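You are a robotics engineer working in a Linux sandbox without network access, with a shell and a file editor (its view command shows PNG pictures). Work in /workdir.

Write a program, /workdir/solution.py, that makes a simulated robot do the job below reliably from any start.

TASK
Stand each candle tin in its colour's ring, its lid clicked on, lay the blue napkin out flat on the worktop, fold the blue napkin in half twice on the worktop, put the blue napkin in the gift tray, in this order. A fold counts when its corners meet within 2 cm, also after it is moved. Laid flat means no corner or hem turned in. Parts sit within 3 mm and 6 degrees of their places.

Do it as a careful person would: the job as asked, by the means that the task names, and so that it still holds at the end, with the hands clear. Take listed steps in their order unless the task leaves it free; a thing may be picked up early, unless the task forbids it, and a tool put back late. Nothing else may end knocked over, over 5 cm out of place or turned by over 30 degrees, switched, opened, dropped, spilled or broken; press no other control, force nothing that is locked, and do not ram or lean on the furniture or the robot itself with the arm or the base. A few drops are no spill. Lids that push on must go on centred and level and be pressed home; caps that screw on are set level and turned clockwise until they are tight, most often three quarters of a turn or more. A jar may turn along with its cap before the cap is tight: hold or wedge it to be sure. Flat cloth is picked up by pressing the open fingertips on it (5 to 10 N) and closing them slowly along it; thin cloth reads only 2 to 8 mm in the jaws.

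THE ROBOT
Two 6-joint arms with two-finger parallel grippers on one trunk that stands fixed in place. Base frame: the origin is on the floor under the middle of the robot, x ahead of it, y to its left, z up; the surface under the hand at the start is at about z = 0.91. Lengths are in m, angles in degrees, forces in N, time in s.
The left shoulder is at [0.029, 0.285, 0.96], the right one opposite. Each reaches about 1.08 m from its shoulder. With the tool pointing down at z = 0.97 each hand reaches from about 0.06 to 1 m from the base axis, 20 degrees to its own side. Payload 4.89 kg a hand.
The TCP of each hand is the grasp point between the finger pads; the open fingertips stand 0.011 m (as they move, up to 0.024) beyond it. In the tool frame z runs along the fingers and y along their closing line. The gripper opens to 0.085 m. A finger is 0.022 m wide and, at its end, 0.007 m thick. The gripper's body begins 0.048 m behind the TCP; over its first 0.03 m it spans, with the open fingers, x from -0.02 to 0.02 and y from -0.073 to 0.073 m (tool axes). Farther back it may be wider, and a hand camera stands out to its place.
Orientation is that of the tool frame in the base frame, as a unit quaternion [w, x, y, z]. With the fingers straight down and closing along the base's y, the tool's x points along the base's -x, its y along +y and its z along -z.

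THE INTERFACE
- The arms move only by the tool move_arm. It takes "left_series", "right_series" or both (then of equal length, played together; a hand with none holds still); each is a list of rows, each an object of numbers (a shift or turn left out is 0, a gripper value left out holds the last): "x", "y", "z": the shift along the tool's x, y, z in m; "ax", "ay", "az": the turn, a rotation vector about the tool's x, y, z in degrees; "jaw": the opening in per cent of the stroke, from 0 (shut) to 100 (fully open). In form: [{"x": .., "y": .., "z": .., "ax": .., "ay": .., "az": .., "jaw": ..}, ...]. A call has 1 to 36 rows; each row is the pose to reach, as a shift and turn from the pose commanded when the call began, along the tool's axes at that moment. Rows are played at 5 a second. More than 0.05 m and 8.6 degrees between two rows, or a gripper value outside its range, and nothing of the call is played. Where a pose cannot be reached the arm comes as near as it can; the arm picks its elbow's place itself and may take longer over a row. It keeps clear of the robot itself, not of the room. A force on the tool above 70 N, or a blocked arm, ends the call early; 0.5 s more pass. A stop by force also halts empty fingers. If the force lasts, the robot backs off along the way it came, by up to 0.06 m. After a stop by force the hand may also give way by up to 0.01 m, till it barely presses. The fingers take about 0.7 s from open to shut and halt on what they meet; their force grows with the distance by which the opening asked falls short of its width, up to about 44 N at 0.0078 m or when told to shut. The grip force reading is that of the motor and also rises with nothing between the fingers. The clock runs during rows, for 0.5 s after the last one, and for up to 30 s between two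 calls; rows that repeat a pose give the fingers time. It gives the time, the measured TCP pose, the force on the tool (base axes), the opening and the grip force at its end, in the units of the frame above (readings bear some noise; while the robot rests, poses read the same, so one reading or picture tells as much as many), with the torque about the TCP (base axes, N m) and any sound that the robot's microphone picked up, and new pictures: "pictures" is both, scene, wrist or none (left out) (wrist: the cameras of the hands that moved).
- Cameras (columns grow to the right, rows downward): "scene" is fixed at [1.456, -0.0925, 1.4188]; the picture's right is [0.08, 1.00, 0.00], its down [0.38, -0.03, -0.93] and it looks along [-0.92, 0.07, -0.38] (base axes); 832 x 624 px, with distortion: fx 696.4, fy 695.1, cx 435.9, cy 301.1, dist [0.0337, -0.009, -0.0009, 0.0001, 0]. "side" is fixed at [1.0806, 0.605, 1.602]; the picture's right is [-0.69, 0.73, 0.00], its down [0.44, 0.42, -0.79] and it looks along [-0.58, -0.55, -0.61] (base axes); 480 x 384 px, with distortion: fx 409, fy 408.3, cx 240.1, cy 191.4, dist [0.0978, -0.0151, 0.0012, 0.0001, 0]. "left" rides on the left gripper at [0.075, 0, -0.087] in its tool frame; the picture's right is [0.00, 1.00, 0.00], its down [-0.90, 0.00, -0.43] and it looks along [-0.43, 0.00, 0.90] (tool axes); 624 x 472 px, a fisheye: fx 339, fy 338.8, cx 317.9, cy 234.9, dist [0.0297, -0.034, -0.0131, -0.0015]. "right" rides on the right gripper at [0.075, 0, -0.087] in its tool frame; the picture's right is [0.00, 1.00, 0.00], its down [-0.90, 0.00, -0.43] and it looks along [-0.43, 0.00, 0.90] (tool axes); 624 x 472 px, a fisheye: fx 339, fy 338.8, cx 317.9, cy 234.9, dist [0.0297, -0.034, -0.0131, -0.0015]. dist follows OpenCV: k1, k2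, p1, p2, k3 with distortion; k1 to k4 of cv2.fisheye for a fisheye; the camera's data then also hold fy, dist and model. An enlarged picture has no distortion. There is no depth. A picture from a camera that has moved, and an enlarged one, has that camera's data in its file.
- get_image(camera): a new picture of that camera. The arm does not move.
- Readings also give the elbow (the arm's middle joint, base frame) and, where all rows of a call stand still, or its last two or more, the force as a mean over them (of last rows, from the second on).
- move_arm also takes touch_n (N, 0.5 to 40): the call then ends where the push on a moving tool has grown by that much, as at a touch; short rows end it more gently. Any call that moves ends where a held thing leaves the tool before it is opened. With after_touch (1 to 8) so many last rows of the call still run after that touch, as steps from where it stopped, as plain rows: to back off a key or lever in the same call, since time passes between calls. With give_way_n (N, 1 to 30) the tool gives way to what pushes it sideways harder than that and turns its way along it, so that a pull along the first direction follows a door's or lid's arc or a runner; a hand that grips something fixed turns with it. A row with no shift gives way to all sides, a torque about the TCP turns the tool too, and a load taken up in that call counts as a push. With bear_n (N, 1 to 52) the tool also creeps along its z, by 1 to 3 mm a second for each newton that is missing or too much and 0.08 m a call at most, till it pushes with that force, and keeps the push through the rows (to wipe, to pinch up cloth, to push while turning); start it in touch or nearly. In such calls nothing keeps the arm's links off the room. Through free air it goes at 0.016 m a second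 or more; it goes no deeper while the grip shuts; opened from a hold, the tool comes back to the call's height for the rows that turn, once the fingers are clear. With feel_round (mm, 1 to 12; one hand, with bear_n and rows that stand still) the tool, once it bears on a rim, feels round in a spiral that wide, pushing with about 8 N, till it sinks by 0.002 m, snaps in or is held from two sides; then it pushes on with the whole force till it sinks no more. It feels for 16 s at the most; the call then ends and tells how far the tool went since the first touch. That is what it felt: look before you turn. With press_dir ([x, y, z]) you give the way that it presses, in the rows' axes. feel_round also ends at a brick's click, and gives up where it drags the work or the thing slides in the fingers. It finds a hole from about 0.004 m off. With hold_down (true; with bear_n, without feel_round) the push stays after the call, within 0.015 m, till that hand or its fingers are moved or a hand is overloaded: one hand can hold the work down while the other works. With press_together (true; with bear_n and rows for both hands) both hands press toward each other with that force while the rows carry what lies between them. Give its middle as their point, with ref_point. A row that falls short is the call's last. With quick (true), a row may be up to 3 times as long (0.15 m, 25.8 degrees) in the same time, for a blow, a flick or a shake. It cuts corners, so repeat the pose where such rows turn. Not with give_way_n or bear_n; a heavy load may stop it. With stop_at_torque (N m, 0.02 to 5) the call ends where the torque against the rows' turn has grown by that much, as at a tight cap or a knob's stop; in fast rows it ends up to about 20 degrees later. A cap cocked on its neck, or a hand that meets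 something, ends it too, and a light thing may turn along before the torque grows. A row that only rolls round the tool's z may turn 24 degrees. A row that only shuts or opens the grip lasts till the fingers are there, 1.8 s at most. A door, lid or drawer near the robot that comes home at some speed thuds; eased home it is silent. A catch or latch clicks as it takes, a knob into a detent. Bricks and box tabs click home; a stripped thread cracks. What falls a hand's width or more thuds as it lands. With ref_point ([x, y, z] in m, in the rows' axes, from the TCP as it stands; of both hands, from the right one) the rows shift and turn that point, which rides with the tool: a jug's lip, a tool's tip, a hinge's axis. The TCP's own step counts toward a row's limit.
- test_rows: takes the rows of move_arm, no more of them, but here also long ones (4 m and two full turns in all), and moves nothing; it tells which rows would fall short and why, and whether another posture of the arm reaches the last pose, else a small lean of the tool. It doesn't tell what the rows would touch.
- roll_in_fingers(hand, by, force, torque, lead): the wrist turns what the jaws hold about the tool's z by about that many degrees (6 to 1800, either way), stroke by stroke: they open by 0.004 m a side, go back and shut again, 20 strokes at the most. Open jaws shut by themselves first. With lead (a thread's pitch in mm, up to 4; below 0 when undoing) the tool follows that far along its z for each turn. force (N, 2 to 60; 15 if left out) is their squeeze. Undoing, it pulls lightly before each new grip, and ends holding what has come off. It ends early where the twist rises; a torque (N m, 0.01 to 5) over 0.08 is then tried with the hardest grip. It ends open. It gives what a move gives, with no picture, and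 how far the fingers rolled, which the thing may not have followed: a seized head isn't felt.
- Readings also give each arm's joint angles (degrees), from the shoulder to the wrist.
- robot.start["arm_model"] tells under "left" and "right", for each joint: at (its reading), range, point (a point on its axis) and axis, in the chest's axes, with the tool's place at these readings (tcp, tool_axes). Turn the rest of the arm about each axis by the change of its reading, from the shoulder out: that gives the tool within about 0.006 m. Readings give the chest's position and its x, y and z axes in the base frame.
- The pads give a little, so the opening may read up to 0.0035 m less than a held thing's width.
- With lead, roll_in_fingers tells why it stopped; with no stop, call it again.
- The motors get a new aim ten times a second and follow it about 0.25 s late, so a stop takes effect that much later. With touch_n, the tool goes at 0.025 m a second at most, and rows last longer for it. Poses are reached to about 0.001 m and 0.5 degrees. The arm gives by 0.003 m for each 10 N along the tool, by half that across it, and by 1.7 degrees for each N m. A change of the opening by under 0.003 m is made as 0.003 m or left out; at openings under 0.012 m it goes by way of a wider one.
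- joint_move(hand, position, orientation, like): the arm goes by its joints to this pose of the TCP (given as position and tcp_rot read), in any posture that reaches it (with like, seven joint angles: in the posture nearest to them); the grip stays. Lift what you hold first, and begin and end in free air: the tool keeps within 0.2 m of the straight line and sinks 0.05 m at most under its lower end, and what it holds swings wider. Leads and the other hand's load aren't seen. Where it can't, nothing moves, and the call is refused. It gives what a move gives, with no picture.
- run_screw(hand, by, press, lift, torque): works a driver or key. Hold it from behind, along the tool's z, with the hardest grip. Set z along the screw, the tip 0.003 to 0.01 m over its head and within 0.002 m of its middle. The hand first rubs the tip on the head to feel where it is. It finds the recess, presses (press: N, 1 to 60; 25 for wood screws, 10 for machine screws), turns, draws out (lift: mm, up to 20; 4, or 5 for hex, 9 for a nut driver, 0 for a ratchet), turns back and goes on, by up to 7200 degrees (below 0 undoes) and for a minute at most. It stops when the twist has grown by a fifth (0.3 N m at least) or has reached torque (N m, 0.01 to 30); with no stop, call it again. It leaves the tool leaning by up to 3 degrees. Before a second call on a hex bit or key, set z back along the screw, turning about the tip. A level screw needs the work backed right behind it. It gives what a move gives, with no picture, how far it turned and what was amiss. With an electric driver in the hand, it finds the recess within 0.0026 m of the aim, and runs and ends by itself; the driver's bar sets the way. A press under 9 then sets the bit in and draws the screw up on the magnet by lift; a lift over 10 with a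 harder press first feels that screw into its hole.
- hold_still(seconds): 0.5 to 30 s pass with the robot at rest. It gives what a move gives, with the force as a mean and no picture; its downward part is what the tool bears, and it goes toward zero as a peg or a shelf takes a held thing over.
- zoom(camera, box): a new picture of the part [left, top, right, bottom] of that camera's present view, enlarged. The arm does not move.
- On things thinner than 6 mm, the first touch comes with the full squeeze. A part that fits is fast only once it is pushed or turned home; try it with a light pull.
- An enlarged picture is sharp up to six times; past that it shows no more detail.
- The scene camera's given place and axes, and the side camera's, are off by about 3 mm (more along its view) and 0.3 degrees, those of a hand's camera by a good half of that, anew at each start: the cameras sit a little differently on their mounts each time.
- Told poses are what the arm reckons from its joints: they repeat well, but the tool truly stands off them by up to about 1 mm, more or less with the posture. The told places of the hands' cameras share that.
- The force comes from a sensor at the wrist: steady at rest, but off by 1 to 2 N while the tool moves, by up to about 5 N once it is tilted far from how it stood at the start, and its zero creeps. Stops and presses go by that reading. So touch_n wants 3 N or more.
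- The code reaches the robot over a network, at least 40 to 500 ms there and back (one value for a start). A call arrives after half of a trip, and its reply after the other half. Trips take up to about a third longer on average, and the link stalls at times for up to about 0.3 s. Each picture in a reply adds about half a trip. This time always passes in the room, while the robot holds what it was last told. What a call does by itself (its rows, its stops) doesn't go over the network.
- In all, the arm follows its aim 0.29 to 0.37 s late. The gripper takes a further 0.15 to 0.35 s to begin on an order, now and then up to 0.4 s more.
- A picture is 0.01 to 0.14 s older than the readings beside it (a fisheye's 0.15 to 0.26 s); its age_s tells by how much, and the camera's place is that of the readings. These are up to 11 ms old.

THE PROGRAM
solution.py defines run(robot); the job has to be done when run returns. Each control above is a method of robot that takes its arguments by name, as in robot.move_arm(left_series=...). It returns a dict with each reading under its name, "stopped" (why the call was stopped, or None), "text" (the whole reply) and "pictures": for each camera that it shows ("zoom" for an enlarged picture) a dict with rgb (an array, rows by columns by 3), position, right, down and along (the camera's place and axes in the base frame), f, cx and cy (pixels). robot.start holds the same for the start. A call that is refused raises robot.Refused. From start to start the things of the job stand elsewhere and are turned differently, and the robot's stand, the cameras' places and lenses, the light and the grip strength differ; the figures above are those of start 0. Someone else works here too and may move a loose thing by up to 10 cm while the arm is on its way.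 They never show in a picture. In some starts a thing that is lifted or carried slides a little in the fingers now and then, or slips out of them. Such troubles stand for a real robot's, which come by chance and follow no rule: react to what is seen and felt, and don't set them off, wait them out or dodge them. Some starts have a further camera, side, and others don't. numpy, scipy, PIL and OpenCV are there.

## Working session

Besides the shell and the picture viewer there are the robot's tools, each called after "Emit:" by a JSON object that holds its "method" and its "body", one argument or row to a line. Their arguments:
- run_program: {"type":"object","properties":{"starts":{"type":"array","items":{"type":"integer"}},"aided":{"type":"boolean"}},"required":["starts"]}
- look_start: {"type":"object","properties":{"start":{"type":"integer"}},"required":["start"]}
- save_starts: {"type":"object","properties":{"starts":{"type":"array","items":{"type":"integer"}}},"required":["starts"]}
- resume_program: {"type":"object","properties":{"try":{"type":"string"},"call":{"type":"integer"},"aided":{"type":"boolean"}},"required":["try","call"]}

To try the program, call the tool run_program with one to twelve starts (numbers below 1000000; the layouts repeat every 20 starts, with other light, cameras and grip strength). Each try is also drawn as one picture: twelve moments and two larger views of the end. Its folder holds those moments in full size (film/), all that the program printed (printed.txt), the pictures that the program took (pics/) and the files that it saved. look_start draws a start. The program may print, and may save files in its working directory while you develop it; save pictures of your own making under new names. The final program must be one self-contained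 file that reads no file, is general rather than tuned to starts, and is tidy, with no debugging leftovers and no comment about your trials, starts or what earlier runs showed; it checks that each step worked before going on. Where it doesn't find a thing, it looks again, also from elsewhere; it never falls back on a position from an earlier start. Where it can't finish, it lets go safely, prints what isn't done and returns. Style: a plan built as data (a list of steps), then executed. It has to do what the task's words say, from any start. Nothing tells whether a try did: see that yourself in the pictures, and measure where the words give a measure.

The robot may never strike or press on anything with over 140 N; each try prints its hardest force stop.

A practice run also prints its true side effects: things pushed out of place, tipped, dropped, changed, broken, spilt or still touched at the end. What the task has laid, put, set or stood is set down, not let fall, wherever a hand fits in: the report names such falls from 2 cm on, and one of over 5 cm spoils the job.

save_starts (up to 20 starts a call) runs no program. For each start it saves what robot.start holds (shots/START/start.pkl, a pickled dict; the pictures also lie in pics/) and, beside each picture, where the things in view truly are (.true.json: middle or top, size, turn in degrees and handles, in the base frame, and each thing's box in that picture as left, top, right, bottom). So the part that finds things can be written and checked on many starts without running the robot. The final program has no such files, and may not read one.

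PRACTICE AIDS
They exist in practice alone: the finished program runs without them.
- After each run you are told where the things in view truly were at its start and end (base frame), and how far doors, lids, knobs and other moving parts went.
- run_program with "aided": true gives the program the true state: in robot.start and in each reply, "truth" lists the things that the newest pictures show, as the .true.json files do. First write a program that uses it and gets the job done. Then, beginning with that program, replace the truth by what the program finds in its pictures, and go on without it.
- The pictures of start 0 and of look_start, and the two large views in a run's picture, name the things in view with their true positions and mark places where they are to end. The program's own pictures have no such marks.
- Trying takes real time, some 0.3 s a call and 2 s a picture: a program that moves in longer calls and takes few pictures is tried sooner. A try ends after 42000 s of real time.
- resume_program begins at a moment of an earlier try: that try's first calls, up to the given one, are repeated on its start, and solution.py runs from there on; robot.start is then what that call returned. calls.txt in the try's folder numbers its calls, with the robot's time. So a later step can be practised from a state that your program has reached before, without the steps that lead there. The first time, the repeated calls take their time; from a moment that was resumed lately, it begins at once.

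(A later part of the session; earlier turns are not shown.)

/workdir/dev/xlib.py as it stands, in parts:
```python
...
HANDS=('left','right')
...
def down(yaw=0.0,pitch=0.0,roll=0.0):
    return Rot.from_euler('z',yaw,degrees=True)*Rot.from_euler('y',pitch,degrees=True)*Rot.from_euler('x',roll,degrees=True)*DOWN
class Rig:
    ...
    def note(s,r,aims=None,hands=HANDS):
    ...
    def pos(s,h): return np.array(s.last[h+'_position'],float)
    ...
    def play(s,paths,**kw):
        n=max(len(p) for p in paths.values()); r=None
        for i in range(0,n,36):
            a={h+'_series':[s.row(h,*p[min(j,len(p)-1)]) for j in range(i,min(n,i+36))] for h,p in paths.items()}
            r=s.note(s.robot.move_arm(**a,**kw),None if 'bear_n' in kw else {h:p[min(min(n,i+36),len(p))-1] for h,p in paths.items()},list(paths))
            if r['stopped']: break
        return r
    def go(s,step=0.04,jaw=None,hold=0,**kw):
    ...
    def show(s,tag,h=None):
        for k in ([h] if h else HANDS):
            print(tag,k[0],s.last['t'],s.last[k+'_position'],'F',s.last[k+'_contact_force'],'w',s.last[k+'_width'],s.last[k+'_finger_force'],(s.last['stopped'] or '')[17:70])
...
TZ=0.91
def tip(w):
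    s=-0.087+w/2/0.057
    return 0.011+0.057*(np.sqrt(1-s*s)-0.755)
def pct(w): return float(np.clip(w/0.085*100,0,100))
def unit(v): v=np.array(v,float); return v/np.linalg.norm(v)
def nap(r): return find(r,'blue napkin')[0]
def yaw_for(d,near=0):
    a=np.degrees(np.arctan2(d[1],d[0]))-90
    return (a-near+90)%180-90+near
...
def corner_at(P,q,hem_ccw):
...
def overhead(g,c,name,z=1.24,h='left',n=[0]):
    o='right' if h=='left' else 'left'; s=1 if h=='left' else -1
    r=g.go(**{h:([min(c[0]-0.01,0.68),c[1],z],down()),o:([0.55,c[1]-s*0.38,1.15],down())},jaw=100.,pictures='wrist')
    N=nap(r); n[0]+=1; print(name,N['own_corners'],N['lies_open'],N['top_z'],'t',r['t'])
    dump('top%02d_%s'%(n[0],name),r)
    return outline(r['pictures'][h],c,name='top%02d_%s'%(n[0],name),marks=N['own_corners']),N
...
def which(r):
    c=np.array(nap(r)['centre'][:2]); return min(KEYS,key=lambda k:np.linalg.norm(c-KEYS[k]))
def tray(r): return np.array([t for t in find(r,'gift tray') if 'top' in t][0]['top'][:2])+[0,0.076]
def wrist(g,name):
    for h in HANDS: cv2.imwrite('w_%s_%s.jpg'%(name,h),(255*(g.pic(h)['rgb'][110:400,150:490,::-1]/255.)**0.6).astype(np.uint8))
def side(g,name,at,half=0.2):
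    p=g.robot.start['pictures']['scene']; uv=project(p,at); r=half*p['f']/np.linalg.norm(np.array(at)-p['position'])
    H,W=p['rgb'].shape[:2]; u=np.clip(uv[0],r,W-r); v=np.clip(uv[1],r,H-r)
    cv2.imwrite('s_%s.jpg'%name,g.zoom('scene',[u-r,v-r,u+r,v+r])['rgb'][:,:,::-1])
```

View /workdir/v/t.jpg

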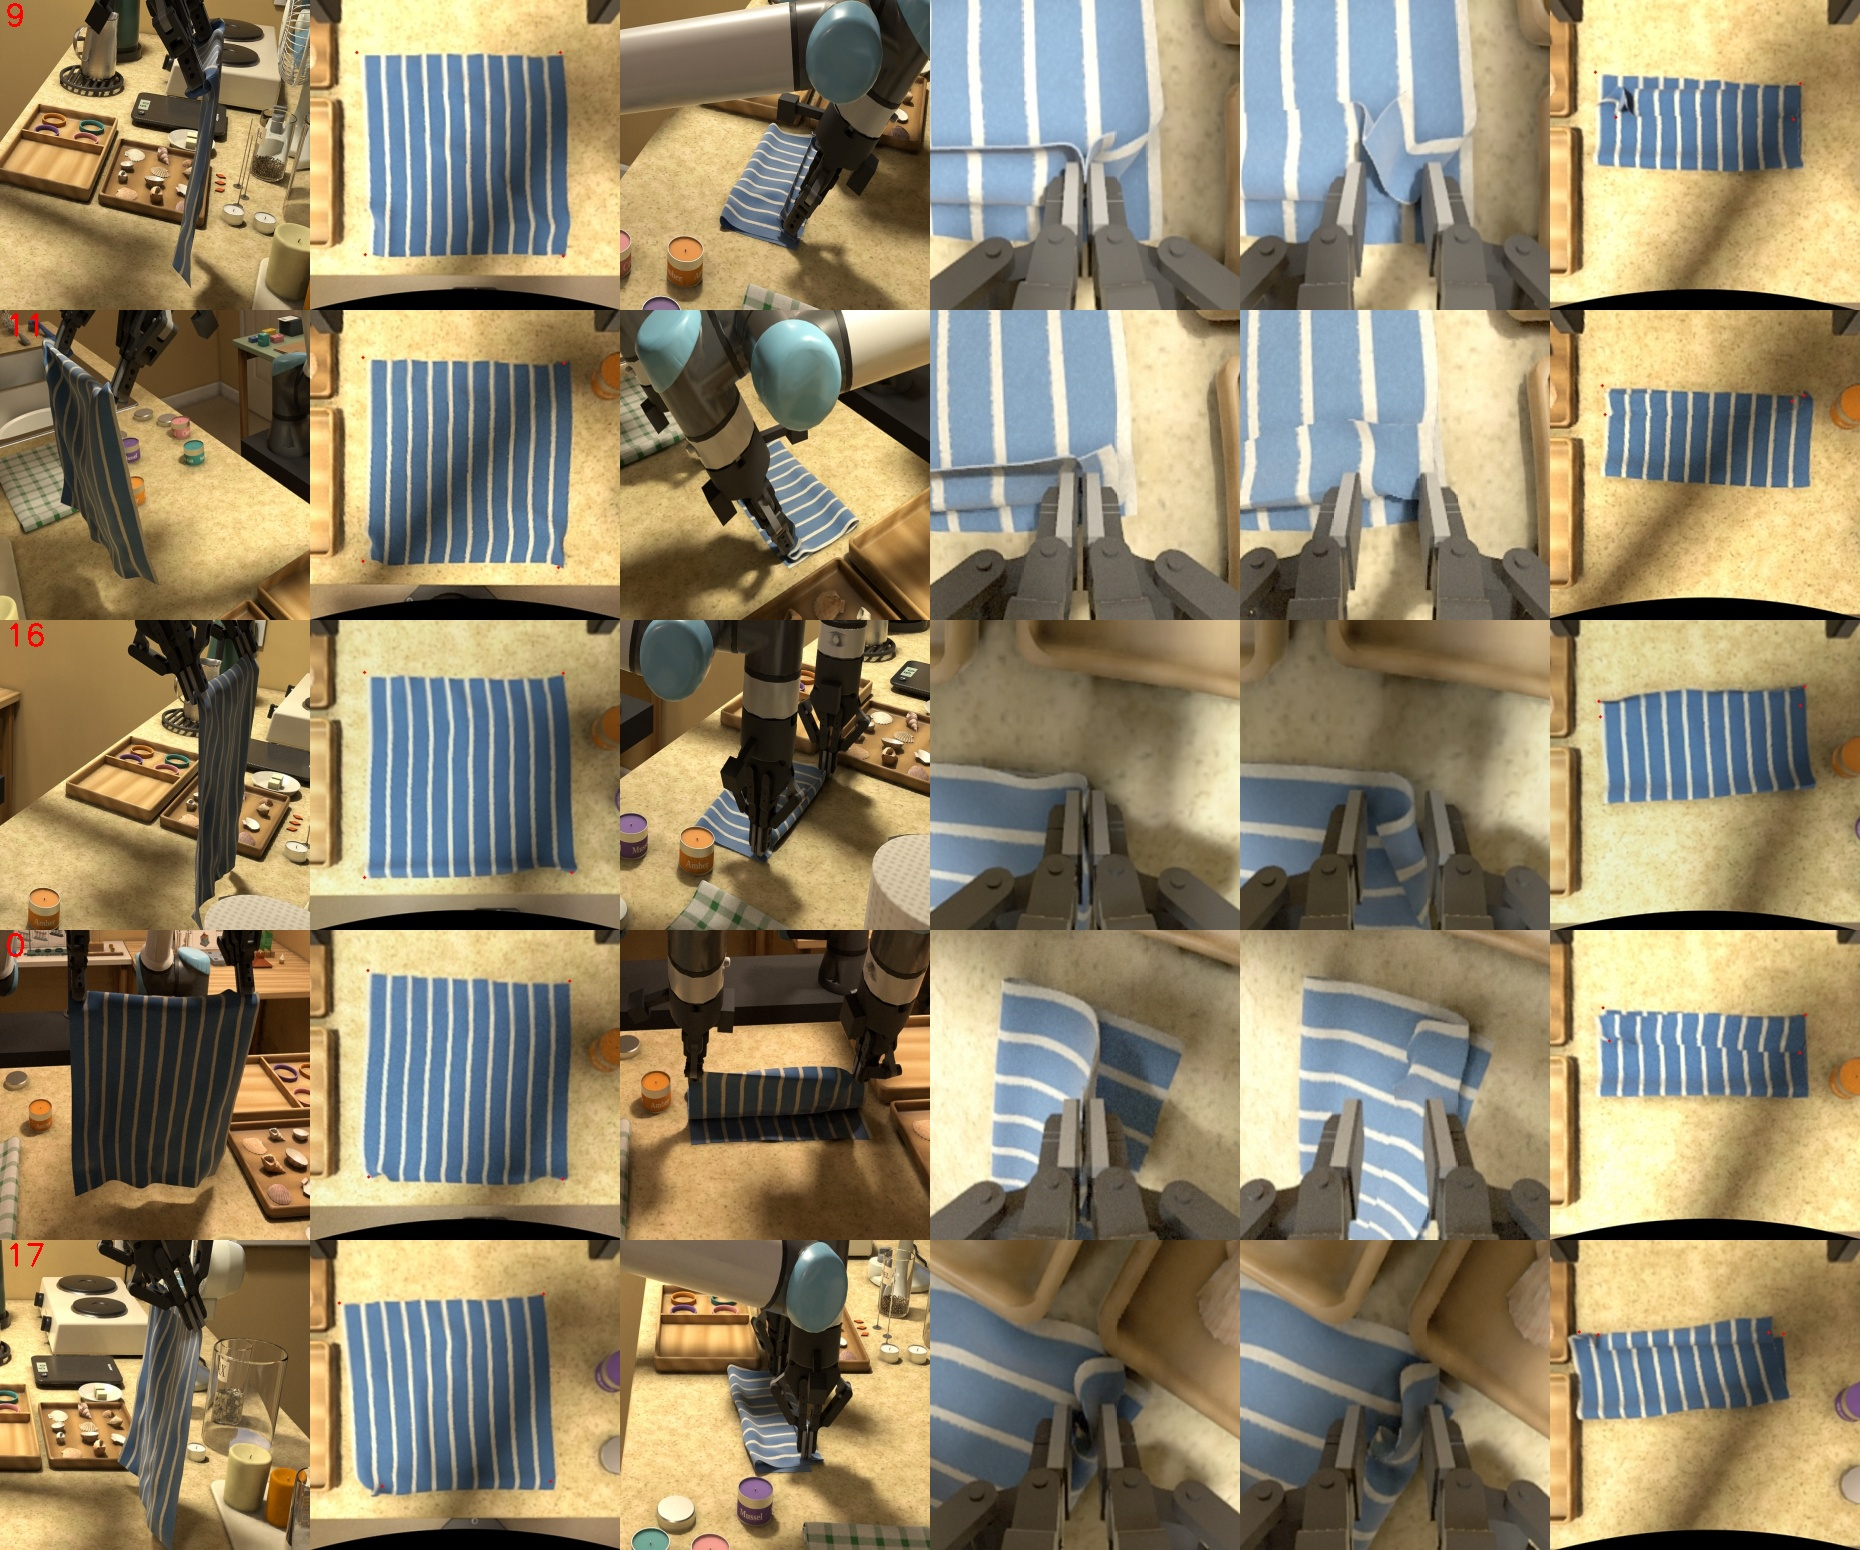

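```bash
cd /workdir; cat >> dev/xlib.py <<'E'
SIDE={'left':1,'right':-1}
def stretch(h,p,R):
    s=SIDE[h]; z=R.apply([0,0,1.]); W=np.array(p)-0.242*z-[0.06,0.42*s,0.96]
    a=np.arctan2(W[1],W[0])+s*np.arcsin(0.134/np.hypot(W[0],W[1]))
    e=np.array([np.cos(a),np.sin(a),0]); n=np.array([-e[1],e[0],0])
    k=unit(np.cross(z,n)); V=W-0.1*k
    return np.hypot(V@e,V[2])
def Ry(a): return Rot.from_euler('y',a,degrees=True)
def Rx(a): return Rot.from_euler('x',a,degrees=True)
def at_tip(q,R,w,dz):
    return np.array([q[0],q[1],TZ+dz+0.011*abs(R.apply([1,0,0])[2])])-R.apply([0,0,tip(w)])
def pinch3(g,pts,w=0.03,F=7,n=3):
    g.go(**{h:(at_tip(q,R,w,0.04),R) for h,(q,R) in pts.items()},jaw=pct(w))
    g.go(**{h:(at_tip(q,R,w,0.004),R) for h,(q,R) in pts.items()},step=0.02)
    rows=[dict(jaw=pct(w))]*3+[dict(jaw=pct(w*(1-k/n))) for k in range(1,n+1)]+[dict(jaw=0.0)]*2
    dirs={h:R.inv().apply([0,0,-1.]) for h,(q,R) in pts.items()}
    groups=[list(pts)] if np.linalg.norm(dirs[list(pts)[0]]-dirs[list(pts)[-1]])<0.1 else [[h] for h in pts]
    for G in groups:
        g.note(g.robot.move_arm(**{h+'_series':rows for h in G},bear_n=F,press_dir=[float(x) for x in dirs[G[0]]]),None,G)
    a=[(g.last[h+'_width'],g.last[h+'_finger_force']) for h in pts]
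    g.go(**{h:(g.pos(h)+[0,0,0.001],None) for h in pts},jaw=0.0,hold=3)
    print('pinch',g.last['t'],a,'->',[(g.last[h+'_width'],g.last[h+'_finger_force']) for h in pts])
def seq(g,L,**kw):
    r=g.go(**{h:[k[h] for k in L] for h in L[0]},**kw)
    if r['stopped']: print('  STOP',r['stopped'][:90])
def fold(g,pts,goal,rise,endz,comb=0.03):
    L=[]
    for t in np.linspace(0,1,11)[1:]:
        s=(1-np.cos(np.pi*t))/2; z=rise*np.sin(np.pi*t)+endz*t
        L.append({h:(at_tip(q+(goal[h]-q)*s,R,0,z),R) for h,(q,R) in pts.items()})
    seq(g,L,step=0.03); print('held',[(g.last[h+'_width'],g.last[h+'_finger_force']) for h in pts])
    g.go(**{h:g.cmd[h] for h in pts},jaw=pct(0.025),hold=2)
    d={h:np.array([*unit(goal[h]-q),0]) for h,(q,R) in pts.items()}
    g.go(**{h:[(g.pos(h)+d[h]*comb+[0,0,.008],None),(g.pos(h)+d[h]*comb+[0,0,.07],None)] for h in pts},step=0.02)
E
python3 - <<'E'
import sys; sys.path.insert(0,'/workdir/dev')
from xlib import *
print(stretch('right',[0.6525,0.0493,1.2218],down(90)),stretch('left',[0.7027,0.2307,1.2139],down()),stretch('left',[0.7591,0.2053,1.0026],Ry(30)*down(-90)))
for x in (0.75,0.85,0.9,0.93):
    print(x,[round(stretch('left',[x,0.075,1.21],Ry(-a)*down(-90)),3) for a in (0,15,30,45,60)])
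print([round(stretch('left',[0.875,0.075,z],Rx(-a)*down(-90)),3) for z in (0.935,0.975) for a in (0,10,20)])
E
cat > dev/e5.py <<'E'
# two hands?, tilt, w2, inner2
VAR={9:(2,0,.03,.025),11:(2,5,.04,.032),16:(2,5,.03,.025),0:(1,0,.03,.025),2:(1,5,.04,.032),13:(2,0,.04,.032)}
def run(robot):
    g=Rig(robot); t0=time.time(); V=VAR[which(robot.start)]; print(V)
    c=np.array(nap(robot.start)['centre'])[:2]; T=tray(robot.start)
    P,N=overhead(g,c,'start',z=1.15); C=np.array(N['own_corners'])[:,:2]
    def corner(k,ccw,white):
        p,u,v=corner_at(P,C[k],ccw); return (p-u*0.006 if white else p),u,v
    pts={}
    for h,k in (('left',3),('right',2)):
        p,u,v=corner(k,h=='left',h=='left'); pts[h]=(p+u*0.013+v*0.010,down(yaw_for(u)-SIDE[h]*90))
    pinch3(g,pts)
    g.go(**{h:([*pts[h][0],1.0],None) for h in HANDS},step=0.03)
    y0=T[1]-0.35; xn=T[0]-0.125+0.035; hw=np.linalg.norm(pts['left'][0]-pts['right'][0])/2
    def both(x,z,hw,p=0): return {h:([x,y0+s*hw,z],Ry(p)*down(-s*90)) for h,s in SIDE.items()}
    g.go(**both(xn+.15,1.22,hw,-20),step=0.04)
    if min(g.last[h+'_width'] for h in HANDS)<0.001: print('lost'); return
    g.go(**both(xn+.15,1.22,0.145,-20),step=0.004,touch_n=3)
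    hw=(g.pos('left')[1]-g.pos('right')[1])/2-0.002; print('hw',hw)
    xf=min(xn+0.33,0.90)
    seq(g,[both(xf,1.21,hw,-40)],step=0.035,hold=1)
    seq(g,[both(xf-0.04,1.15,hw,-35),both(xn+0.12,0.98,hw,-5),both(xn+.04,0.942,hw,0),both(xn,0.938,hw,0)],step=0.03)
    paths={h:[(*g.cmd[h],0.)]*2+[(g.cmd[h][0]-[0.005*k,0,0],g.cmd[h][1],pct(0.01*k)) for k in (1,2,3)] for h in HANDS}
    g.play(paths,bear_n=4)
    g.go(**{h:(g.pos(h)+[0,0,.06],None) for h in HANDS})
    P,N=overhead(g,[xn+.11,y0],'flat',z=1.22); C=np.array(N['own_corners'])[:,:2]
    if N['lies_open']<0.85: return
    K=[corner(0,False,True),corner(1,True,False),corner(2,False,False),corner(3,True,True)]
    pts={}; goal={}
    for h,a,b in (('left',0,3),('right',1,2)):
        u=unit(K[1-a][0]-K[a][0]); v=unit(K[b][0]-K[a][0])
        pts[h]=(K[a][0]+u*0.013+v*0.010,down(yaw_for(u)-SIDE[h]*90)); goal[h]=K[b][0]+u*0.013-v*0.025
    d0=np.linalg.norm(pts['left'][0]-pts['right'][0]); m=(goal['left']+goal['right'])/2; e=unit(goal['left']-goal['right'])
    goal={h:m+e*d0/2*s for h,s in SIDE.items()}
    pinch3(g,pts); fold(g,pts,goal,0.11,0.008)
    P,N=overhead(g,[xn+.06,y0],'fold1',z=1.17); C=np.array(N['own_corners'])[:,:2]
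    if N['lies_open']>0.6: return
    def box():
        B=cv2.boxPoints(cv2.minAreaRect((P*1000).astype(np.float32)))/1000; c=B.mean(0)
        return [B[np.argmax((B-c)@d)].astype(float) for d in ([1,1],[1,-1],[-1,-1],[-1,1])]
    B=box(); u=unit(B[3]-B[0]); v=unit(B[1]-B[0]); B[0]-=v*.006; B[3]-=v*.006; print('box',np.round(B,3).tolist())
    n,tilt,w,inner=V; Ln=np.linalg.norm(B[3]-B[0]); yaw=yaw_for(v); Z=Rot.from_euler('z',yaw,degrees=True)
    far='left' if y0>=0 else 'right'; near='right' if far=='left' else 'left'
    spots={far:(0.016,-5),near:(Ln-0.018,-35)} if n==2 else {'left':(Ln*0.55,0)}
    pts={h:(B[0]+u*a+v*(inner-w/2),Z*Ry(ln)*Rx(-tilt)*down()) for h,(a,ln) in spots.items()}
    goal={h:B[1]+u*a-v*(inner-0.003) for h,(a,ln) in spots.items()}
    if n==2:
        g.go(**{near:([0.5,y0-SIDE[far]*0.3,1.05],pts[near][1]),far:(at_tip(*pts[far],w,0.06),pts[far][1])})
    pinch3(g,pts,w=w); wrist(g,'1pinch'); fold(g,pts,goal,0.11,0.012)
    g.go(**{h:([0.58,y0+s*0.2,1.12],down()) for h,s in SIDE.items()})
    P,N=overhead(g,[xn+.06,y0-0.07],'fold2',z=1.15)
    B=box(); u=unit(B[3]-B[0]); v=unit(B[1]-B[0]); print('box',np.round(B,3).tolist())
    w=0.045; R=down(yaw_for(v))*Rx(0); q=(B[0]+B[3])/2+v*(0.036-w/2)
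    pinch3(g,{'left':(q,R)},w=w); wrist(g,'2pinch')
    end=T+[0,-0.076+0.093-0.032]
    g.go(left=[(at_tip(q+[0,0.02],R,0,0.03),R),(at_tip([end[0],T[1]-0.19],down(),0,0.07),down()),(at_tip(end-[0,0.04],R,0,0.05),down())],step=0.025); side(g,'carry',[T[0],T[1]-.15,0.95],0.15)
    g.go(left=(at_tip(end,down(),0,0.012),down()),step=0.02); g.show('in','left')
    g.go(left=g.cmd['left'],jaw=pct(0.03),hold=2)
    g.go(left=(g.pos('left')+[0,0,0.08],None),step=0.02)
    overhead(g,[T[0],T[1]-0.076],'tray',z=1.15)
    print('real',time.time()-t0)
E
cat dev/xlib.py dev/e5.py > solution.py
```

```text
0.8175470372242368 0.7453631852748563 0.8088683764622268
0.75 [np.float64(0.823), np.float64(0.761), np.float64(0.698), np.float64(0.641), np.float64(0.596)]
0.85 [np.float64(0.898), np.float64(0.834), np.float64(0.772), np.float64(0.716), np.float64(0.673)]
0.9 [np.float64(0.938), np.float64(0.873), np.float64(0.811), np.float64(0.755), np.float64(0.714)]
0.93 [np.float64(0.962), np.float64(0.897), np.float64(0.834), np.float64(0.78), np.float64(0.739)]
[np.float64(0.805), np.float64(0.788), np.float64(0.771), np.float64(0.816), np.float64(0.799), np.float64(0.782)]
```

Emit:
{"method": "run_program", "body": {
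  "starts": [9,11,16,0,2,13],
  "aided": true
}}

```text
start 9: the program ran to its end; ended at 134 s after 46 calls; force stops 0; side effects: none; picture: runs/006_start9/film.png
truly, at the start (base frame, m): candle tin middle [0.682, -0.409, 0.927], turned 85.0 degrees; candle tin middle [0.539, -0.246, 0.927], turned 98.0 degrees; candle tin middle [0.638, -0.218, 0.927], turned -27.0 degrees; candle tin middle [0.647, -0.332, 0.927], turned 77.0 degrees; tin lid middle [0.511, -0.439, 0.916], turned -95.0 degrees; tin lid middle [0.531, -0.543, 0.916], turned -24.0 degrees; tin lid middle [0.522, -0.337, 0.916], turned 34.0 degrees; tin lid middle [0.67, -0.499, 0.916], turned -166.0 degrees; blue napkin middle [0.621, -0.003, 0.927], its own corners [[0.664, 0.033, 0.911], [0.684, -0.045, 0.911], [0.535, -0.08, 0.911], [0.592, 0.128, 0.911]], 32% lying open; worktop top [0.85, 0.07, 0.91], turned -90.0 degrees; gift tray top [0.605, 0.314, 0.914], turned -90.0 degrees; gift tray middle [0.605, 0.39, 0.922], turned -90.0 degrees; whelk shell middle [0.76, 0.322, 0.923], turned 64.0 degrees; scallop shell middle [0.776, 0.266, 0.919], turned -134.0 degrees; cockle shell middle [0.76, 0.372, 0.921], turned -74.0 degrees; whelk shell middle [0.835, 0.275, 0.926], turned 69.0 degrees
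truly, at the end (base frame, m): candle tin middle [0.682, -0.409, 0.927], turned 85.0 degrees; candle tin middle [0.539, -0.246, 0.927], turned 98.0 degrees; candle tin middle [0.638, -0.218, 0.927], turned -27.0 degrees; candle tin middle [0.647, -0.332, 0.927], turned 77.0 degrees; tin lid middle [0.511, -0.439, 0.916], turned -95.0 degrees; tin lid middle [0.531, -0.543, 0.916], turned -24.0 degrees; tin lid middle [0.522, -0.337, 0.916], turned 34.0 degrees; tin lid middle [0.67, -0.499, 0.916], turned -166.0 degrees; blue napkin middle [0.603, 0.317, 0.92], its own corners [[0.522, 0.221, 0.918], [0.509, 0.284, 0.924], [0.53, 0.278, 0.916], [0.663, 0.319, 0.932]], 31% lying open; worktop top [0.85, 0.07, 0.91], turned -90.0 degrees; gift tray top [0.605, 0.314, 0.914], turned -90.0 degrees; gift tray middle [0.605, 0.39, 0.922], turned -90.0 degrees; whelk shell middle [0.76, 0.322, 0.923], turned 64.0 degrees; cockle shell middle [0.76, 0.372, 0.921], turned -74.0 degrees; scallop shell middle [0.776, 0.266, 0.919], turned -134.0 degrees; scallop shell middle [0.768, 0.438, 0.92], turned -86.0 degrees
truly, parts that move: top linen drawer unit drawer slides from 0 (shut) to 475 (open) mm: -0 at the start, -0 to -0 on the way, -0 at the end; second linen drawer unit drawer slides from 0 (shut) to 475 (open) mm: 0 at the start, 0 to 0 on the way, 0 at the end
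(2, 0, 0.03, 0.025)
start [[0.664, 0.033, 0.911], [0.684, -0.045, 0.911], [0.535, -0.08, 0.911], [0.592, 0.128, 0.911]] 0.32 0.968 t 2.1
pinch 18.8 [(0.0024, 5.8), (0.002, 7.0)] -> [(0.002, 4.3), (0.002, 6.7)]
hw 0.13335
flat [[0.774, 0.203, 0.911], [0.782, -0.083, 0.911], [0.508, -0.099, 0.911], [0.493, 0.184, 0.913]] 0.95 0.928 t 40.0
pinch 55.6 [(0.0024, 6.7), (0.002, 33.2)] -> [(0.0024, 6.4), (0.002, 33.7)]
held [(0.0024, 6.6), (0.002, 33.1)]
fold1 [[0.462, 0.178, 0.919], [0.502, -0.108, 0.922], [0.508, -0.104, 0.911], [0.493, 0.184, 0.911]] 0.53 0.926 t 68.3
box [[0.617, 0.192], [0.645, -0.099], [0.489, -0.114], [0.461, 0.177]]
pinch 94.4 [(0.0032, 33.8), (0.0016, 14.6)] -> [(0.0032, 34.3), (0.0016, 14.5)]
held [(0.0032, 33.9), (0.0016, 14.7)]
fold2 [[0.497, -0.152, 0.917], [0.485, -0.09, 0.911], [0.51, -0.092, 0.911], [0.624, -0.021, 0.919]] 0.32 0.939 t 110.1
box [[0.635, 0.031], [0.651, -0.137], [0.491, -0.152], [0.475, 0.016]]
pinch 120.0 [(0.0096, 33.2)] -> [(0.0092, 32.9)]
in l 127.0 [0.6042, 0.3755, 0.947] F [0.3, -0.4, 0.8] w 0.0092 32.9 
tray [[0.522, 0.221, 0.918], [0.509, 0.284, 0.924], [0.53, 0.278, 0.916], [0.663, 0.319, 0.932]] 0.31 0.944 t 133.8
real 862.2850430011749

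start 11: the program ran to its end; ended at 29 s after 7 calls; force stops 0; side effects: gf napkin is still touched; picture: runs/006_start11/film.png
truly, at the start (base frame, m): candle tin middle [0.468, -0.319, 0.927], turned 105.0 degrees; candle tin middle [0.428, -0.458, 0.927], turned 81.0 degrees; candle tin middle [0.65, -0.268, 0.927], turned -97.0 degrees; candle tin middle [0.585, -0.436, 0.927], turned 41.0 degrees; tin lid middle [0.422, -0.549, 0.916], turned -92.0 degrees; tin lid middle [0.459, -0.627, 0.916], turned -83.0 degrees; tin lid middle [0.575, -0.546, 0.916], turned -88.0 degrees; tin lid middle [0.578, -0.624, 0.916], turned 165.0 degrees; blue napkin middle [0.518, -0.104, 0.927], its own corners [[0.544, -0.044, 0.911], [0.589, -0.129, 0.911], [0.486, -0.196, 0.911], [0.417, 0.0, 0.911]], 35% lying open; worktop top [0.75, -0.03, 0.91], turned -90.0 degrees; gift tray top [0.505, 0.214, 0.914], turned -90.0 degrees; gift tray middle [0.505, 0.29, 0.922], turned -90.0 degrees; scallop shell middle [0.676, 0.166, 0.919], turned -134.0 degrees; whelk shell middle [0.66, 0.222, 0.923], turned 64.0 degrees; cockle shell middle [0.66, 0.272, 0.921], turned -74.0 degrees
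truly, at the end (base frame, m): candle tin middle [0.468, -0.319, 0.927], turned 105.0 degrees; candle tin middle [0.428, -0.458, 0.927], turned 81.0 degrees; candle tin middle [0.65, -0.268, 0.927], turned -97.0 degrees; candle tin middle [0.585, -0.436, 0.927], turned 41.0 degrees; tin lid middle [0.422, -0.549, 0.916], turned -92.0 degrees; tin lid middle [0.459, -0.627, 0.916], turned -83.0 degrees; tin lid middle [0.575, -0.546, 0.916], turned -88.0 degrees; tin lid middle [0.578, -0.624, 0.916], turned 165.0 degrees; blue napkin middle [0.56, 0.002, 1.029], its own corners [[0.574, 0.035, 0.932], [0.535, -0.072, 0.911], [0.641, 0.042, 0.986], [0.572, 0.048, 1.195]], 16% lying open; worktop top [0.75, -0.03, 0.91], turned -90.0 degrees; gift tray top [0.505, 0.214, 0.914], turned -90.0 degrees; scallop shell middle [0.676, 0.166, 0.919], turned -134.0 degrees; whelk shell middle [0.66, 0.222, 0.923], turned 64.0 degrees; whelk shell middle [0.735, 0.175, 0.926], turned 69.0 degrees; cockle shell middle [0.721, 0.228, 0.922], turned -137.0 degrees; cockle shell middle [0.789, 0.159, 0.921], turned -98.0 degrees
(2, 5, 0.04, 0.032)
start [[0.544, -0.044, 0.911], [0.589, -0.129, 0.911], [0.486, -0.196, 0.911], [0.417, 0.0, 0.911]] 0.35 0.962 t 2.2
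pinch 23.9 [(0.002, 24.2), (0.0, 6.5)] -> [(0.002, 24.2), (0.0, 6.6)]
lost

start 16: the program ran to its end; ended at 128 s after 46 calls; force stops 0; side effects: none; picture: runs/006_start16/film.png
truly, at the start (base frame, m): candle tin middle [0.512, -0.118, 0.927], turned -114.0 degrees; candle tin middle [0.539, -0.227, 0.927], turned -40.0 degrees; candle tin middle [0.691, -0.073, 0.927], turned -83.0 degrees; candle tin middle [0.596, -0.106, 0.927], turned -37.0 degrees; tin lid middle [0.519, -0.334, 0.916], turned 34.0 degrees; tin lid middle [0.502, -0.449, 0.916], turned -20.0 degrees; tin lid middle [0.655, -0.234, 0.916], turned 178.0 degrees; tin lid middle [0.634, -0.341, 0.916], turned -40.0 degrees; blue napkin middle [0.621, 0.135, 0.927], its own corners [[0.676, 0.171, 0.911], [0.67, 0.097, 0.911], [0.554, 0.078, 0.91], [0.576, 0.273, 0.911]], 30% lying open; worktop top [0.85, 0.17, 0.91], turned -90.0 degrees; gift tray top [0.605, 0.414, 0.914], turned -90.0 degrees; gift tray middle [0.605, 0.49, 0.922], turned -90.0 degrees; whelk shell middle [0.76, 0.422, 0.923], turned 64.0 degrees; scallop shell middle [0.776, 0.366, 0.919], turned -134.0 degrees
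truly, at the end (base frame, m): candle tin middle [0.512, -0.118, 0.927], turned -114.0 degrees; candle tin middle [0.539, -0.227, 0.927], turned -40.0 degrees; candle tin middle [0.691, -0.073, 0.927], turned -83.0 degrees; candle tin middle [0.596, -0.106, 0.927], turned -37.0 degrees; tin lid middle [0.519, -0.334, 0.916], turned 34.0 degrees; tin lid middle [0.502, -0.449, 0.916], turned -20.0 degrees; tin lid middle [0.655, -0.234, 0.916], turned 178.0 degrees; tin lid middle [0.634, -0.341, 0.916], turned -40.0 degrees; blue napkin middle [0.605, 0.426, 0.919], its own corners [[0.579, 0.336, 0.928], [0.595, 0.353, 0.917], [0.532, 0.354, 0.916], [0.641, 0.488, 0.939]], 24% lying open; worktop top [0.85, 0.17, 0.91], turned -90.0 degrees; gift tray top [0.605, 0.414, 0.914], turned -90.0 degrees; gift tray middle [0.605, 0.49, 0.922], turned -90.0 degrees; whelk shell middle [0.76, 0.422, 0.923], turned 64.0 degrees; cockle shell middle [0.76, 0.472, 0.921], turned -74.0 degrees; scallop shell middle [0.776, 0.366, 0.919], turned -134.0 degrees; scallop shell middle [0.768, 0.538, 0.92], turned -86.0 degrees
truly, parts that move: top linen drawer unit drawer slides from 0 (shut) to 475 (open) mm: -0 at the start, -0 to -0 on the way, -0 at the end; second linen drawer unit drawer slides from 0 (shut) to 475 (open) mm: 0 at the start, 0 to 0 on the way, 0 at the end
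(2, 5, 0.03, 0.025)
start [[0.676, 0.171, 0.911], [0.67, 0.097, 0.911], [0.554, 0.078, 0.91], [0.576, 0.273, 0.911]] 0.3 0.972 t 2.7
pinch 18.4 [(0.002, 31.5), (0.002, 14.2)] -> [(0.002, 31.5), (0.002, 14.5)]
hw 0.12434999999999999
flat [[0.782, 0.282, 0.911], [0.781, -0.003, 0.915], [0.491, -0.014, 0.912], [0.503, 0.276, 0.911]] 0.96 0.925 t 38.6
pinch 58.2 [(0.002, 32.0), (0.002, 5.1)] -> [(0.002, 31.6), (0.002, 4.5)]
held [(0.002, 31.5), (0.002, 4.6)]
fold1 [[0.528, 0.278, 0.913], [0.558, -0.012, 0.913], [0.498, -0.015, 0.911], [0.499, 0.276, 0.911]] 0.46 0.929 t 71.4
box [[0.628, 0.283], [0.628, -0.018], [0.498, -0.018], [0.498, 0.283]]
pinch 90.3 [(0.0017, 32.1), (0.0011, 6.0)] -> [(0.0017, 32.3), (0.0011, 5.6)]
held [(0.0017, 31.8), (0.0011, 6.0)]
fold2 [[0.549, -0.025, 0.928], [0.564, -0.003, 0.912], [0.502, -0.009, 0.911], [0.606, 0.117, 0.928]] 0.22 0.937 t 103.8
box [[0.635, 0.131], [0.633, -0.023], [0.501, -0.021], [0.503, 0.132]]
pinch 115.8 [(0.0048, 9.1)] -> [(0.0039, 5.6)]
in l 121.2 [0.6055, 0.4755, 0.9488] F [0.3, -0.7, 0.6] w 0.0036 4.5 
tray [[0.579, 0.336, 0.928], [0.595, 0.353, 0.917], [0.532, 0.354, 0.916], [0.641, 0.488, 0.939]] 0.24 0.943 t 127.8
real 761.2623136043549

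start 0: the program ran to its end; ended at 120 s after 44 calls; force stops 1, the hardest at 70 N; side effects: none; picture: runs/006_start0/film.png
truly, at the start (base frame, m): candle tin middle [0.53, -0.453, 0.927], turned -87.0 degrees; candle tin middle [0.504, -0.334, 0.927], turned 94.0 degrees; candle tin middle [0.674, -0.12, 0.927], turned -10.0 degrees; candle tin middle [0.695, -0.254, 0.927], turned 95.0 degrees; tin lid middle [0.529, -0.182, 0.916], turned -97.0 degrees; tin lid middle [0.582, -0.378, 0.916], turned -171.0 degrees; tin lid middle [0.614, -0.256, 0.916], turned -176.0 degrees; tin lid middle [0.674, -0.404, 0.916], turned 171.0 degrees; blue napkin middle [0.613, 0.075, 0.928], its own corners [[0.638, 0.116, 0.911], [0.683, 0.031, 0.911], [0.551, -0.025, 0.911], [0.521, 0.184, 0.911]], 30% lying open; worktop top [0.85, 0.12, 0.91], turned -90.0 degrees; gift tray top [0.605, 0.364, 0.914], turned -90.0 degrees; scallop shell middle [0.776, 0.316, 0.919], turned -134.0 degrees; gift tray middle [0.605, 0.44, 0.922], turned -90.0 degrees; whelk shell middle [0.76, 0.372, 0.923], turned 64.0 degrees; whelk shell middle [0.835, 0.325, 0.926], turned 69.0 degrees; cockle shell middle [0.76, 0.422, 0.921], turned -74.0 degrees
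truly, at the end (base frame, m): candle tin middle [0.53, -0.453, 0.927], turned -87.0 degrees; candle tin middle [0.504, -0.334, 0.927], turned 94.0 degrees; candle tin middle [0.674, -0.12, 0.927], turned -10.0 degrees; candle tin middle [0.695, -0.254, 0.927], turned 95.0 degrees; tin lid middle [0.529, -0.182, 0.916], turned -97.0 degrees; tin lid middle [0.582, -0.378, 0.916], turned -171.0 degrees; tin lid middle [0.614, -0.256, 0.916], turned -176.0 degrees; tin lid middle [0.674, -0.404, 0.916], turned 171.0 degrees; blue napkin middle [0.561, 0.097, 0.912], its own corners [[0.465, 0.227, 0.922], [0.512, -0.052, 0.92], [0.497, -0.034, 0.911], [0.555, 0.21, 0.911]], 53% lying open; worktop top [0.85, 0.12, 0.91], turned -90.0 degrees; gift tray top [0.606, 0.359, 0.914], turned -90.0 degrees; gift tray middle [0.605, 0.435, 0.922], turned -90.0 degrees; whelk shell middle [0.76, 0.372, 0.923], turned 64.0 degrees; cockle shell middle [0.76, 0.422, 0.921], turned -74.0 degrees; scallop shell middle [0.776, 0.316, 0.919], turned -134.0 degrees; scallop shell middle [0.768, 0.488, 0.92], turned -86.0 degrees
truly, parts that move: top linen drawer unit drawer slides from 0 (shut) to 475 (open) mm: -0 at the start, -0 to -0 on the way, -0 at the end; second linen drawer unit drawer slides from 0 (shut) to 475 (open) mm: 0 at the start, 0 to 0 on the way, 0 at the end
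(1, 0, 0.03, 0.025)
start [[0.638, 0.116, 0.911], [0.683, 0.031, 0.911], [0.551, -0.025, 0.911], [0.521, 0.184, 0.911]] 0.3 0.969 t 1.8
pinch 17.4 [(0.0015, 6.6), (0.002, 23.6)] -> [(0.0015, 6.5), (0.002, 23.5)]
   short left [-0.0023 -0.0002  0.0033]
hw 0.12405
flat [[0.8, 0.224, 0.911], [0.779, -0.063, 0.911], [0.503, -0.047, 0.911], [0.543, 0.197, 0.911]] 0.96 0.924 t 36.9
pinch 57.4 [(0.002, 25.2), (0.002, 7.7)] -> [(0.002, 25.7), (0.002, 8.1)]
held [(0.002, 25.7), (0.002, 7.8)]
fold1 [[0.466, 0.213, 0.922], [0.513, -0.064, 0.92], [0.498, -0.046, 0.911], [0.556, 0.196, 0.911]] 0.53 0.925 t 69.3
box [[0.629, 0.244], [0.651, -0.065], [0.485, -0.077], [0.463, 0.232]]
pinch 82.5 [(0.0, 1.3)] -> [(0.0, 0.2)]
held [(0.0, 0.0)]
fold2 [[0.465, 0.227, 0.922], [0.512, -0.052, 0.92], [0.497, -0.034, 0.911], [0.555, 0.21, 0.911]] 0.53 0.925 t 98.5
box [[0.63, 0.246], [0.648, -0.051], [0.482, -0.061], [0.464, 0.236]]
pinch 107.8 [(0.0, 30.8)] -> [(0.0, 31.4)]
in l 113.0 [0.6045, 0.4239, 0.9471] F [-0.4, -0.9, 0.1] w 0.0 31.1 
tray [[0.465, 0.227, 0.922], [0.512, -0.052, 0.92], [0.497, -0.034, 0.911], [0.555, 0.21, 0.911]] 0.53 0.925 t 120.2
real 546.6675901412964

start 2: the program ran to its end; ended at 116 s after 44 calls; force stops 0; side effects: none; picture: runs/006_start2/film.png
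truly, at the start (base frame, m): candle tin middle [0.471, -0.304, 0.927], turned -1.0 degrees; candle tin middle [0.487, -0.403, 0.927], turned -79.0 degrees; candle tin middle [0.596, -0.226, 0.927], turned 100.0 degrees; candle tin middle [0.63, -0.377, 0.927], turned 138.0 degrees; tin lid middle [0.523, -0.505, 0.916], turned -105.0 degrees; tin lid middle [0.462, -0.605, 0.916], turned -31.0 degrees; tin lid middle [0.63, -0.483, 0.916], turned 169.0 degrees; tin lid middle [0.615, -0.579, 0.916], turned -132.0 degrees; blue napkin middle [0.568, -0.054, 0.927], its own corners [[0.59, -0.031, 0.911], [0.615, -0.126, 0.911], [0.52, -0.135, 0.911], [0.504, 0.062, 0.911]], 30% lying open; worktop top [0.8, 0.02, 0.91], turned -90.0 degrees; gift tray top [0.555, 0.264, 0.914], turned -90.0 degrees; gift tray middle [0.555, 0.34, 0.922], turned -90.0 degrees; tea towel middle [0.79, -0.425, 0.913], its own corners [[0.676, -0.592, 0.911], [0.681, -0.59, 0.913], [0.68, -0.583, 0.914], [0.68, -0.579, 0.916]], 27% lying open; whelk shell middle [0.71, 0.272, 0.923], turned 64.0 degrees; scallop shell middle [0.726, 0.216, 0.919], turned -134.0 degrees; cockle shell middle [0.71, 0.322, 0.921], turned -74.0 degrees
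truly, at the end (base frame, m): candle tin middle [0.471, -0.304, 0.927], turned -1.0 degrees; candle tin middle [0.487, -0.403, 0.927], turned -79.0 degrees; candle tin middle [0.596, -0.226, 0.927], turned 100.0 degrees; candle tin middle [0.63, -0.377, 0.927], turned 138.0 degrees; tin lid middle [0.523, -0.505, 0.916], turned -105.0 degrees; tin lid middle [0.462, -0.605, 0.916], turned -31.0 degrees; tin lid middle [0.63, -0.483, 0.916], turned 169.0 degrees; tin lid middle [0.615, -0.579, 0.916], turned -132.0 degrees; blue napkin middle [0.548, 0.226, 0.925], its own corners [[0.525, 0.149, 0.948], [0.494, 0.17, 0.948], [0.472, 0.155, 0.928], [0.462, 0.3, 0.925]], 30% lying open; worktop top [0.8, 0.02, 0.91], turned -90.0 degrees; gift tray top [0.555, 0.267, 0.914], turned -90.0 degrees; gift tray middle [0.555, 0.343, 0.922], turned -90.0 degrees; whelk shell middle [0.71, 0.272, 0.923], turned 64.0 degrees; cockle shell middle [0.71, 0.322, 0.921], turned -74.0 degrees; scallop shell middle [0.726, 0.216, 0.919], turned -134.0 degrees; scallop shell middle [0.718, 0.388, 0.92], turned -86.0 degrees
truly, parts that move: top linen drawer unit drawer slides from 0 (shut) to 475 (open) mm: -0 at the start, -0 to -0 on the way, -0 at the end
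(1, 5, 0.04, 0.032)
start [[0.59, -0.031, 0.911], [0.615, -0.126, 0.911], [0.52, -0.135, 0.911], [0.504, 0.062, 0.911]] 0.3 0.973 t 2.8
pinch 19.5 [(0.0019, 19.4), (0.0019, 34.4)] -> [(0.0019, 19.2), (0.0019, 35.0)]
hw 0.13219999999999998
flat [[0.731, 0.136, 0.911], [0.725, -0.151, 0.921], [0.454, -0.152, 0.911], [0.444, 0.138, 0.912]] 0.96 0.924 t 40.0
pinch 53.7 [(0.0019, 19.6), (0.0027, 13.7)] -> [(0.0019, 19.8), (0.0019, 10.3)]
held [(0.0019, 20.3), (0.0015, 10.0)]
fold1 [[0.46, 0.135, 0.913], [0.465, -0.134, 0.941], [0.45, -0.15, 0.911], [0.442, 0.136, 0.911]] 0.46 0.941 t 65.4
box [[0.576, 0.144], [0.586, -0.159], [0.453, -0.164], [0.442, 0.14]]
pinch 74.0 [(0.0027, 35.3)] -> [(0.0019, 34.5)]
held [(0.0015, 34.8)]
fold2 [[0.501, -0.145, 0.918], [0.465, -0.126, 0.922], [0.45, -0.149, 0.911], [0.407, 0.001, 0.919]] 0.31 0.944 t 90.0
box [[0.578, 0.059], [0.585, -0.153], [0.418, -0.159], [0.411, 0.054]]
pinch 104.0 [(0.0011, 34.9)] -> [(0.0011, 34.6)]
in l 109.4 [0.5546, 0.3248, 0.9463] F [0.3, -0.4, -0.2] w 0.0008 34.7 
tray [[0.525, 0.149, 0.948], [0.494, 0.17, 0.948], [0.472, 0.155, 0.928], [0.462, 0.3, 0.925]] 0.3 0.959 t 115.9
real 618.6432332992554

start 13: the program ran to its end; ended at 130 s after 46 calls; force stops 0; side effects: none; picture: runs/006_start13/film.png
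truly, at the start (base frame, m): candle tin middle [0.532, -0.224, 0.927], turned -34.0 degrees; candle tin middle [0.53, -0.393, 0.927], turned -121.0 degrees; candle tin middle [0.678, -0.313, 0.927], turned -17.0 degrees; candle tin middle [0.616, -0.408, 0.927], turned 96.0 degrees; tin lid middle [0.532, -0.476, 0.916], turned -83.0 degrees; tin lid middle [0.545, -0.552, 0.916], turned -89.0 degrees; tin lid middle [0.66, -0.495, 0.916], turned -85.0 degrees; tin lid middle [0.661, -0.585, 0.916], turned -75.0 degrees; blue napkin middle [0.601, -0.052, 0.928], its own corners [[0.647, -0.01, 0.911], [0.673, -0.11, 0.911], [0.554, -0.129, 0.911], [0.525, 0.077, 0.911]], 32% lying open; worktop top [0.85, 0.02, 0.91], turned -90.0 degrees; gift tray top [0.605, 0.264, 0.914], turned -90.0 degrees; gift tray middle [0.605, 0.34, 0.922], turned -90.0 degrees; scallop shell middle [0.776, 0.216, 0.919], turned -134.0 degrees; whelk shell middle [0.761, 0.272, 0.923], turned 64.0 degrees
truly, at the end (base frame, m): candle tin middle [0.532, -0.224, 0.927], turned -34.0 degrees; candle tin middle [0.53, -0.393, 0.927], turned -121.0 degrees; candle tin middle [0.678, -0.313, 0.927], turned -17.0 degrees; candle tin middle [0.616, -0.408, 0.927], turned 96.0 degrees; tin lid middle [0.532, -0.476, 0.916], turned -83.0 degrees; tin lid middle [0.545, -0.552, 0.916], turned -89.0 degrees; tin lid middle [0.66, -0.495, 0.916], turned -85.0 degrees; tin lid middle [0.661, -0.585, 0.916], turned -75.0 degrees; blue napkin middle [0.604, 0.272, 0.92], its own corners [[0.589, 0.181, 0.919], [0.596, 0.209, 0.918], [0.539, 0.207, 0.922], [0.637, 0.303, 0.921]], 22% lying open; worktop top [0.85, 0.02, 0.91], turned -90.0 degrees; gift tray top [0.605, 0.264, 0.914], turned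 -90.0 degrees; gift tray middle [0.605, 0.34, 0.922], turned -90.0 degrees; whelk shell middle [0.761, 0.272, 0.923], turned 64.0 degrees; cockle shell middle [0.76, 0.322, 0.921], turned -74.0 degrees; scallop shell middle [0.776, 0.216, 0.919], turned -134.0 degrees; scallop shell middle [0.768, 0.388, 0.92], turned -86.0 degrees
truly, parts that move: top linen drawer unit drawer slides from 0 (shut) to 475 (open) mm: -0 at the start, -0 to -0 on the way, -0 at the end; second linen drawer unit drawer slides from 0 (shut) to 475 (open) mm: 0 at the start, 0 to 0 on the way, 0 at the end
(2, 0, 0.04, 0.032)
start [[0.647, -0.01, 0.911], [0.673, -0.11, 0.911], [0.554, -0.129, 0.911], [0.525, 0.077, 0.911]] 0.32 0.969 t 2.2
pinch 19.0 [(0.0019, 25.9), (0.0019, 15.1)] -> [(0.0019, 25.7), (0.0019, 14.7)]
hw 0.12965
flat [[0.78, 0.127, 0.911], [0.766, -0.158, 0.913], [0.488, -0.144, 0.925], [0.493, 0.138, 0.913]] 0.96 0.925 t 39.1
pinch 62.0 [(0.0079, 10.5), (0.0041, 14.6)] -> [(0.0079, 10.3), (0.0041, 14.3)]
held [(0.0017, 41.7), (0.0024, 6.6)]
fold1 [[0.545, 0.139, 0.912], [0.535, -0.151, 0.916], [0.487, -0.152, 0.919], [0.485, 0.134, 0.911]] 0.44 0.927 t 74.6
box [[0.613, 0.14], [0.616, -0.159], [0.487, -0.16], [0.484, 0.139]]
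pinch 95.0 [(0.0029, 5.9), (0.0, 33.1)] -> [(0.0029, 6.3), (0.0, 32.9)]
held [(0.0029, 5.4), (0.0, 33.5)]
fold2 [[0.541, -0.173, 0.917], [0.544, -0.136, 0.913], [0.489, -0.133, 0.919], [0.589, -0.06, 0.914]] 0.24 0.93 t 109.8
box [[0.623, -0.016], [0.616, -0.169], [0.485, -0.164], [0.491, -0.011]]
pinch 117.8 [(0.0089, 36.2)] -> [(0.0089, 35.1)]
in l 123.6 [0.6044, 0.3259, 0.9477] F [-0.2, -0.2, 0.8] w 0.0089 35.5 
tray [[0.589, 0.181, 0.919], [0.596, 0.209, 0.918], [0.539, 0.207, 0.922], [0.637, 0.303, 0.921]] 0.22 0.941 t 129.6
real 816.0624206066132
```

```bash
cd /workdir; cat > rows.py <<'E'
import cv2,numpy as np,glob,sys
# rows.py RUN starts(comma) size pattern...
run=sys.argv[1]; S=int(sys.argv[3]); rows=[]
for s in sys.argv[2].split(','):
    d=f'/workdir/runs/{run}_start{s}/'; r=[]
    for p in sys.argv[4:]:
        crop=0
        if p.endswith(':c'): p=p[:-2]; crop=1
        f=sorted(glob.glob(d+p))
        im=cv2.imread(f[-1]) if f else np.zeros((S,S,3),np.uint8)
        if crop: n=im.shape[0]//8; im=im[n:-n,n:-n]
        r.append(cv2.resize(im,(S,S),interpolation=cv2.INTER_AREA))
    r=np.hstack(r); cv2.putText(r,s,(5,25),0,1,(0,0,255),2); rows.append(r)
cv2.imwrite('/workdir/v/t.jpg',np.vstack(rows))
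E
python3 rows.py 006 9,16,0,2,13 310 'top02*.jpg:c' 'top03*.jpg:c' 'w_1pinch_left.jpg' 'w_1pinch_right.jpg' 'top04*.jpg:c' 'top05*.jpg:c'
```

```text
(no output)
```

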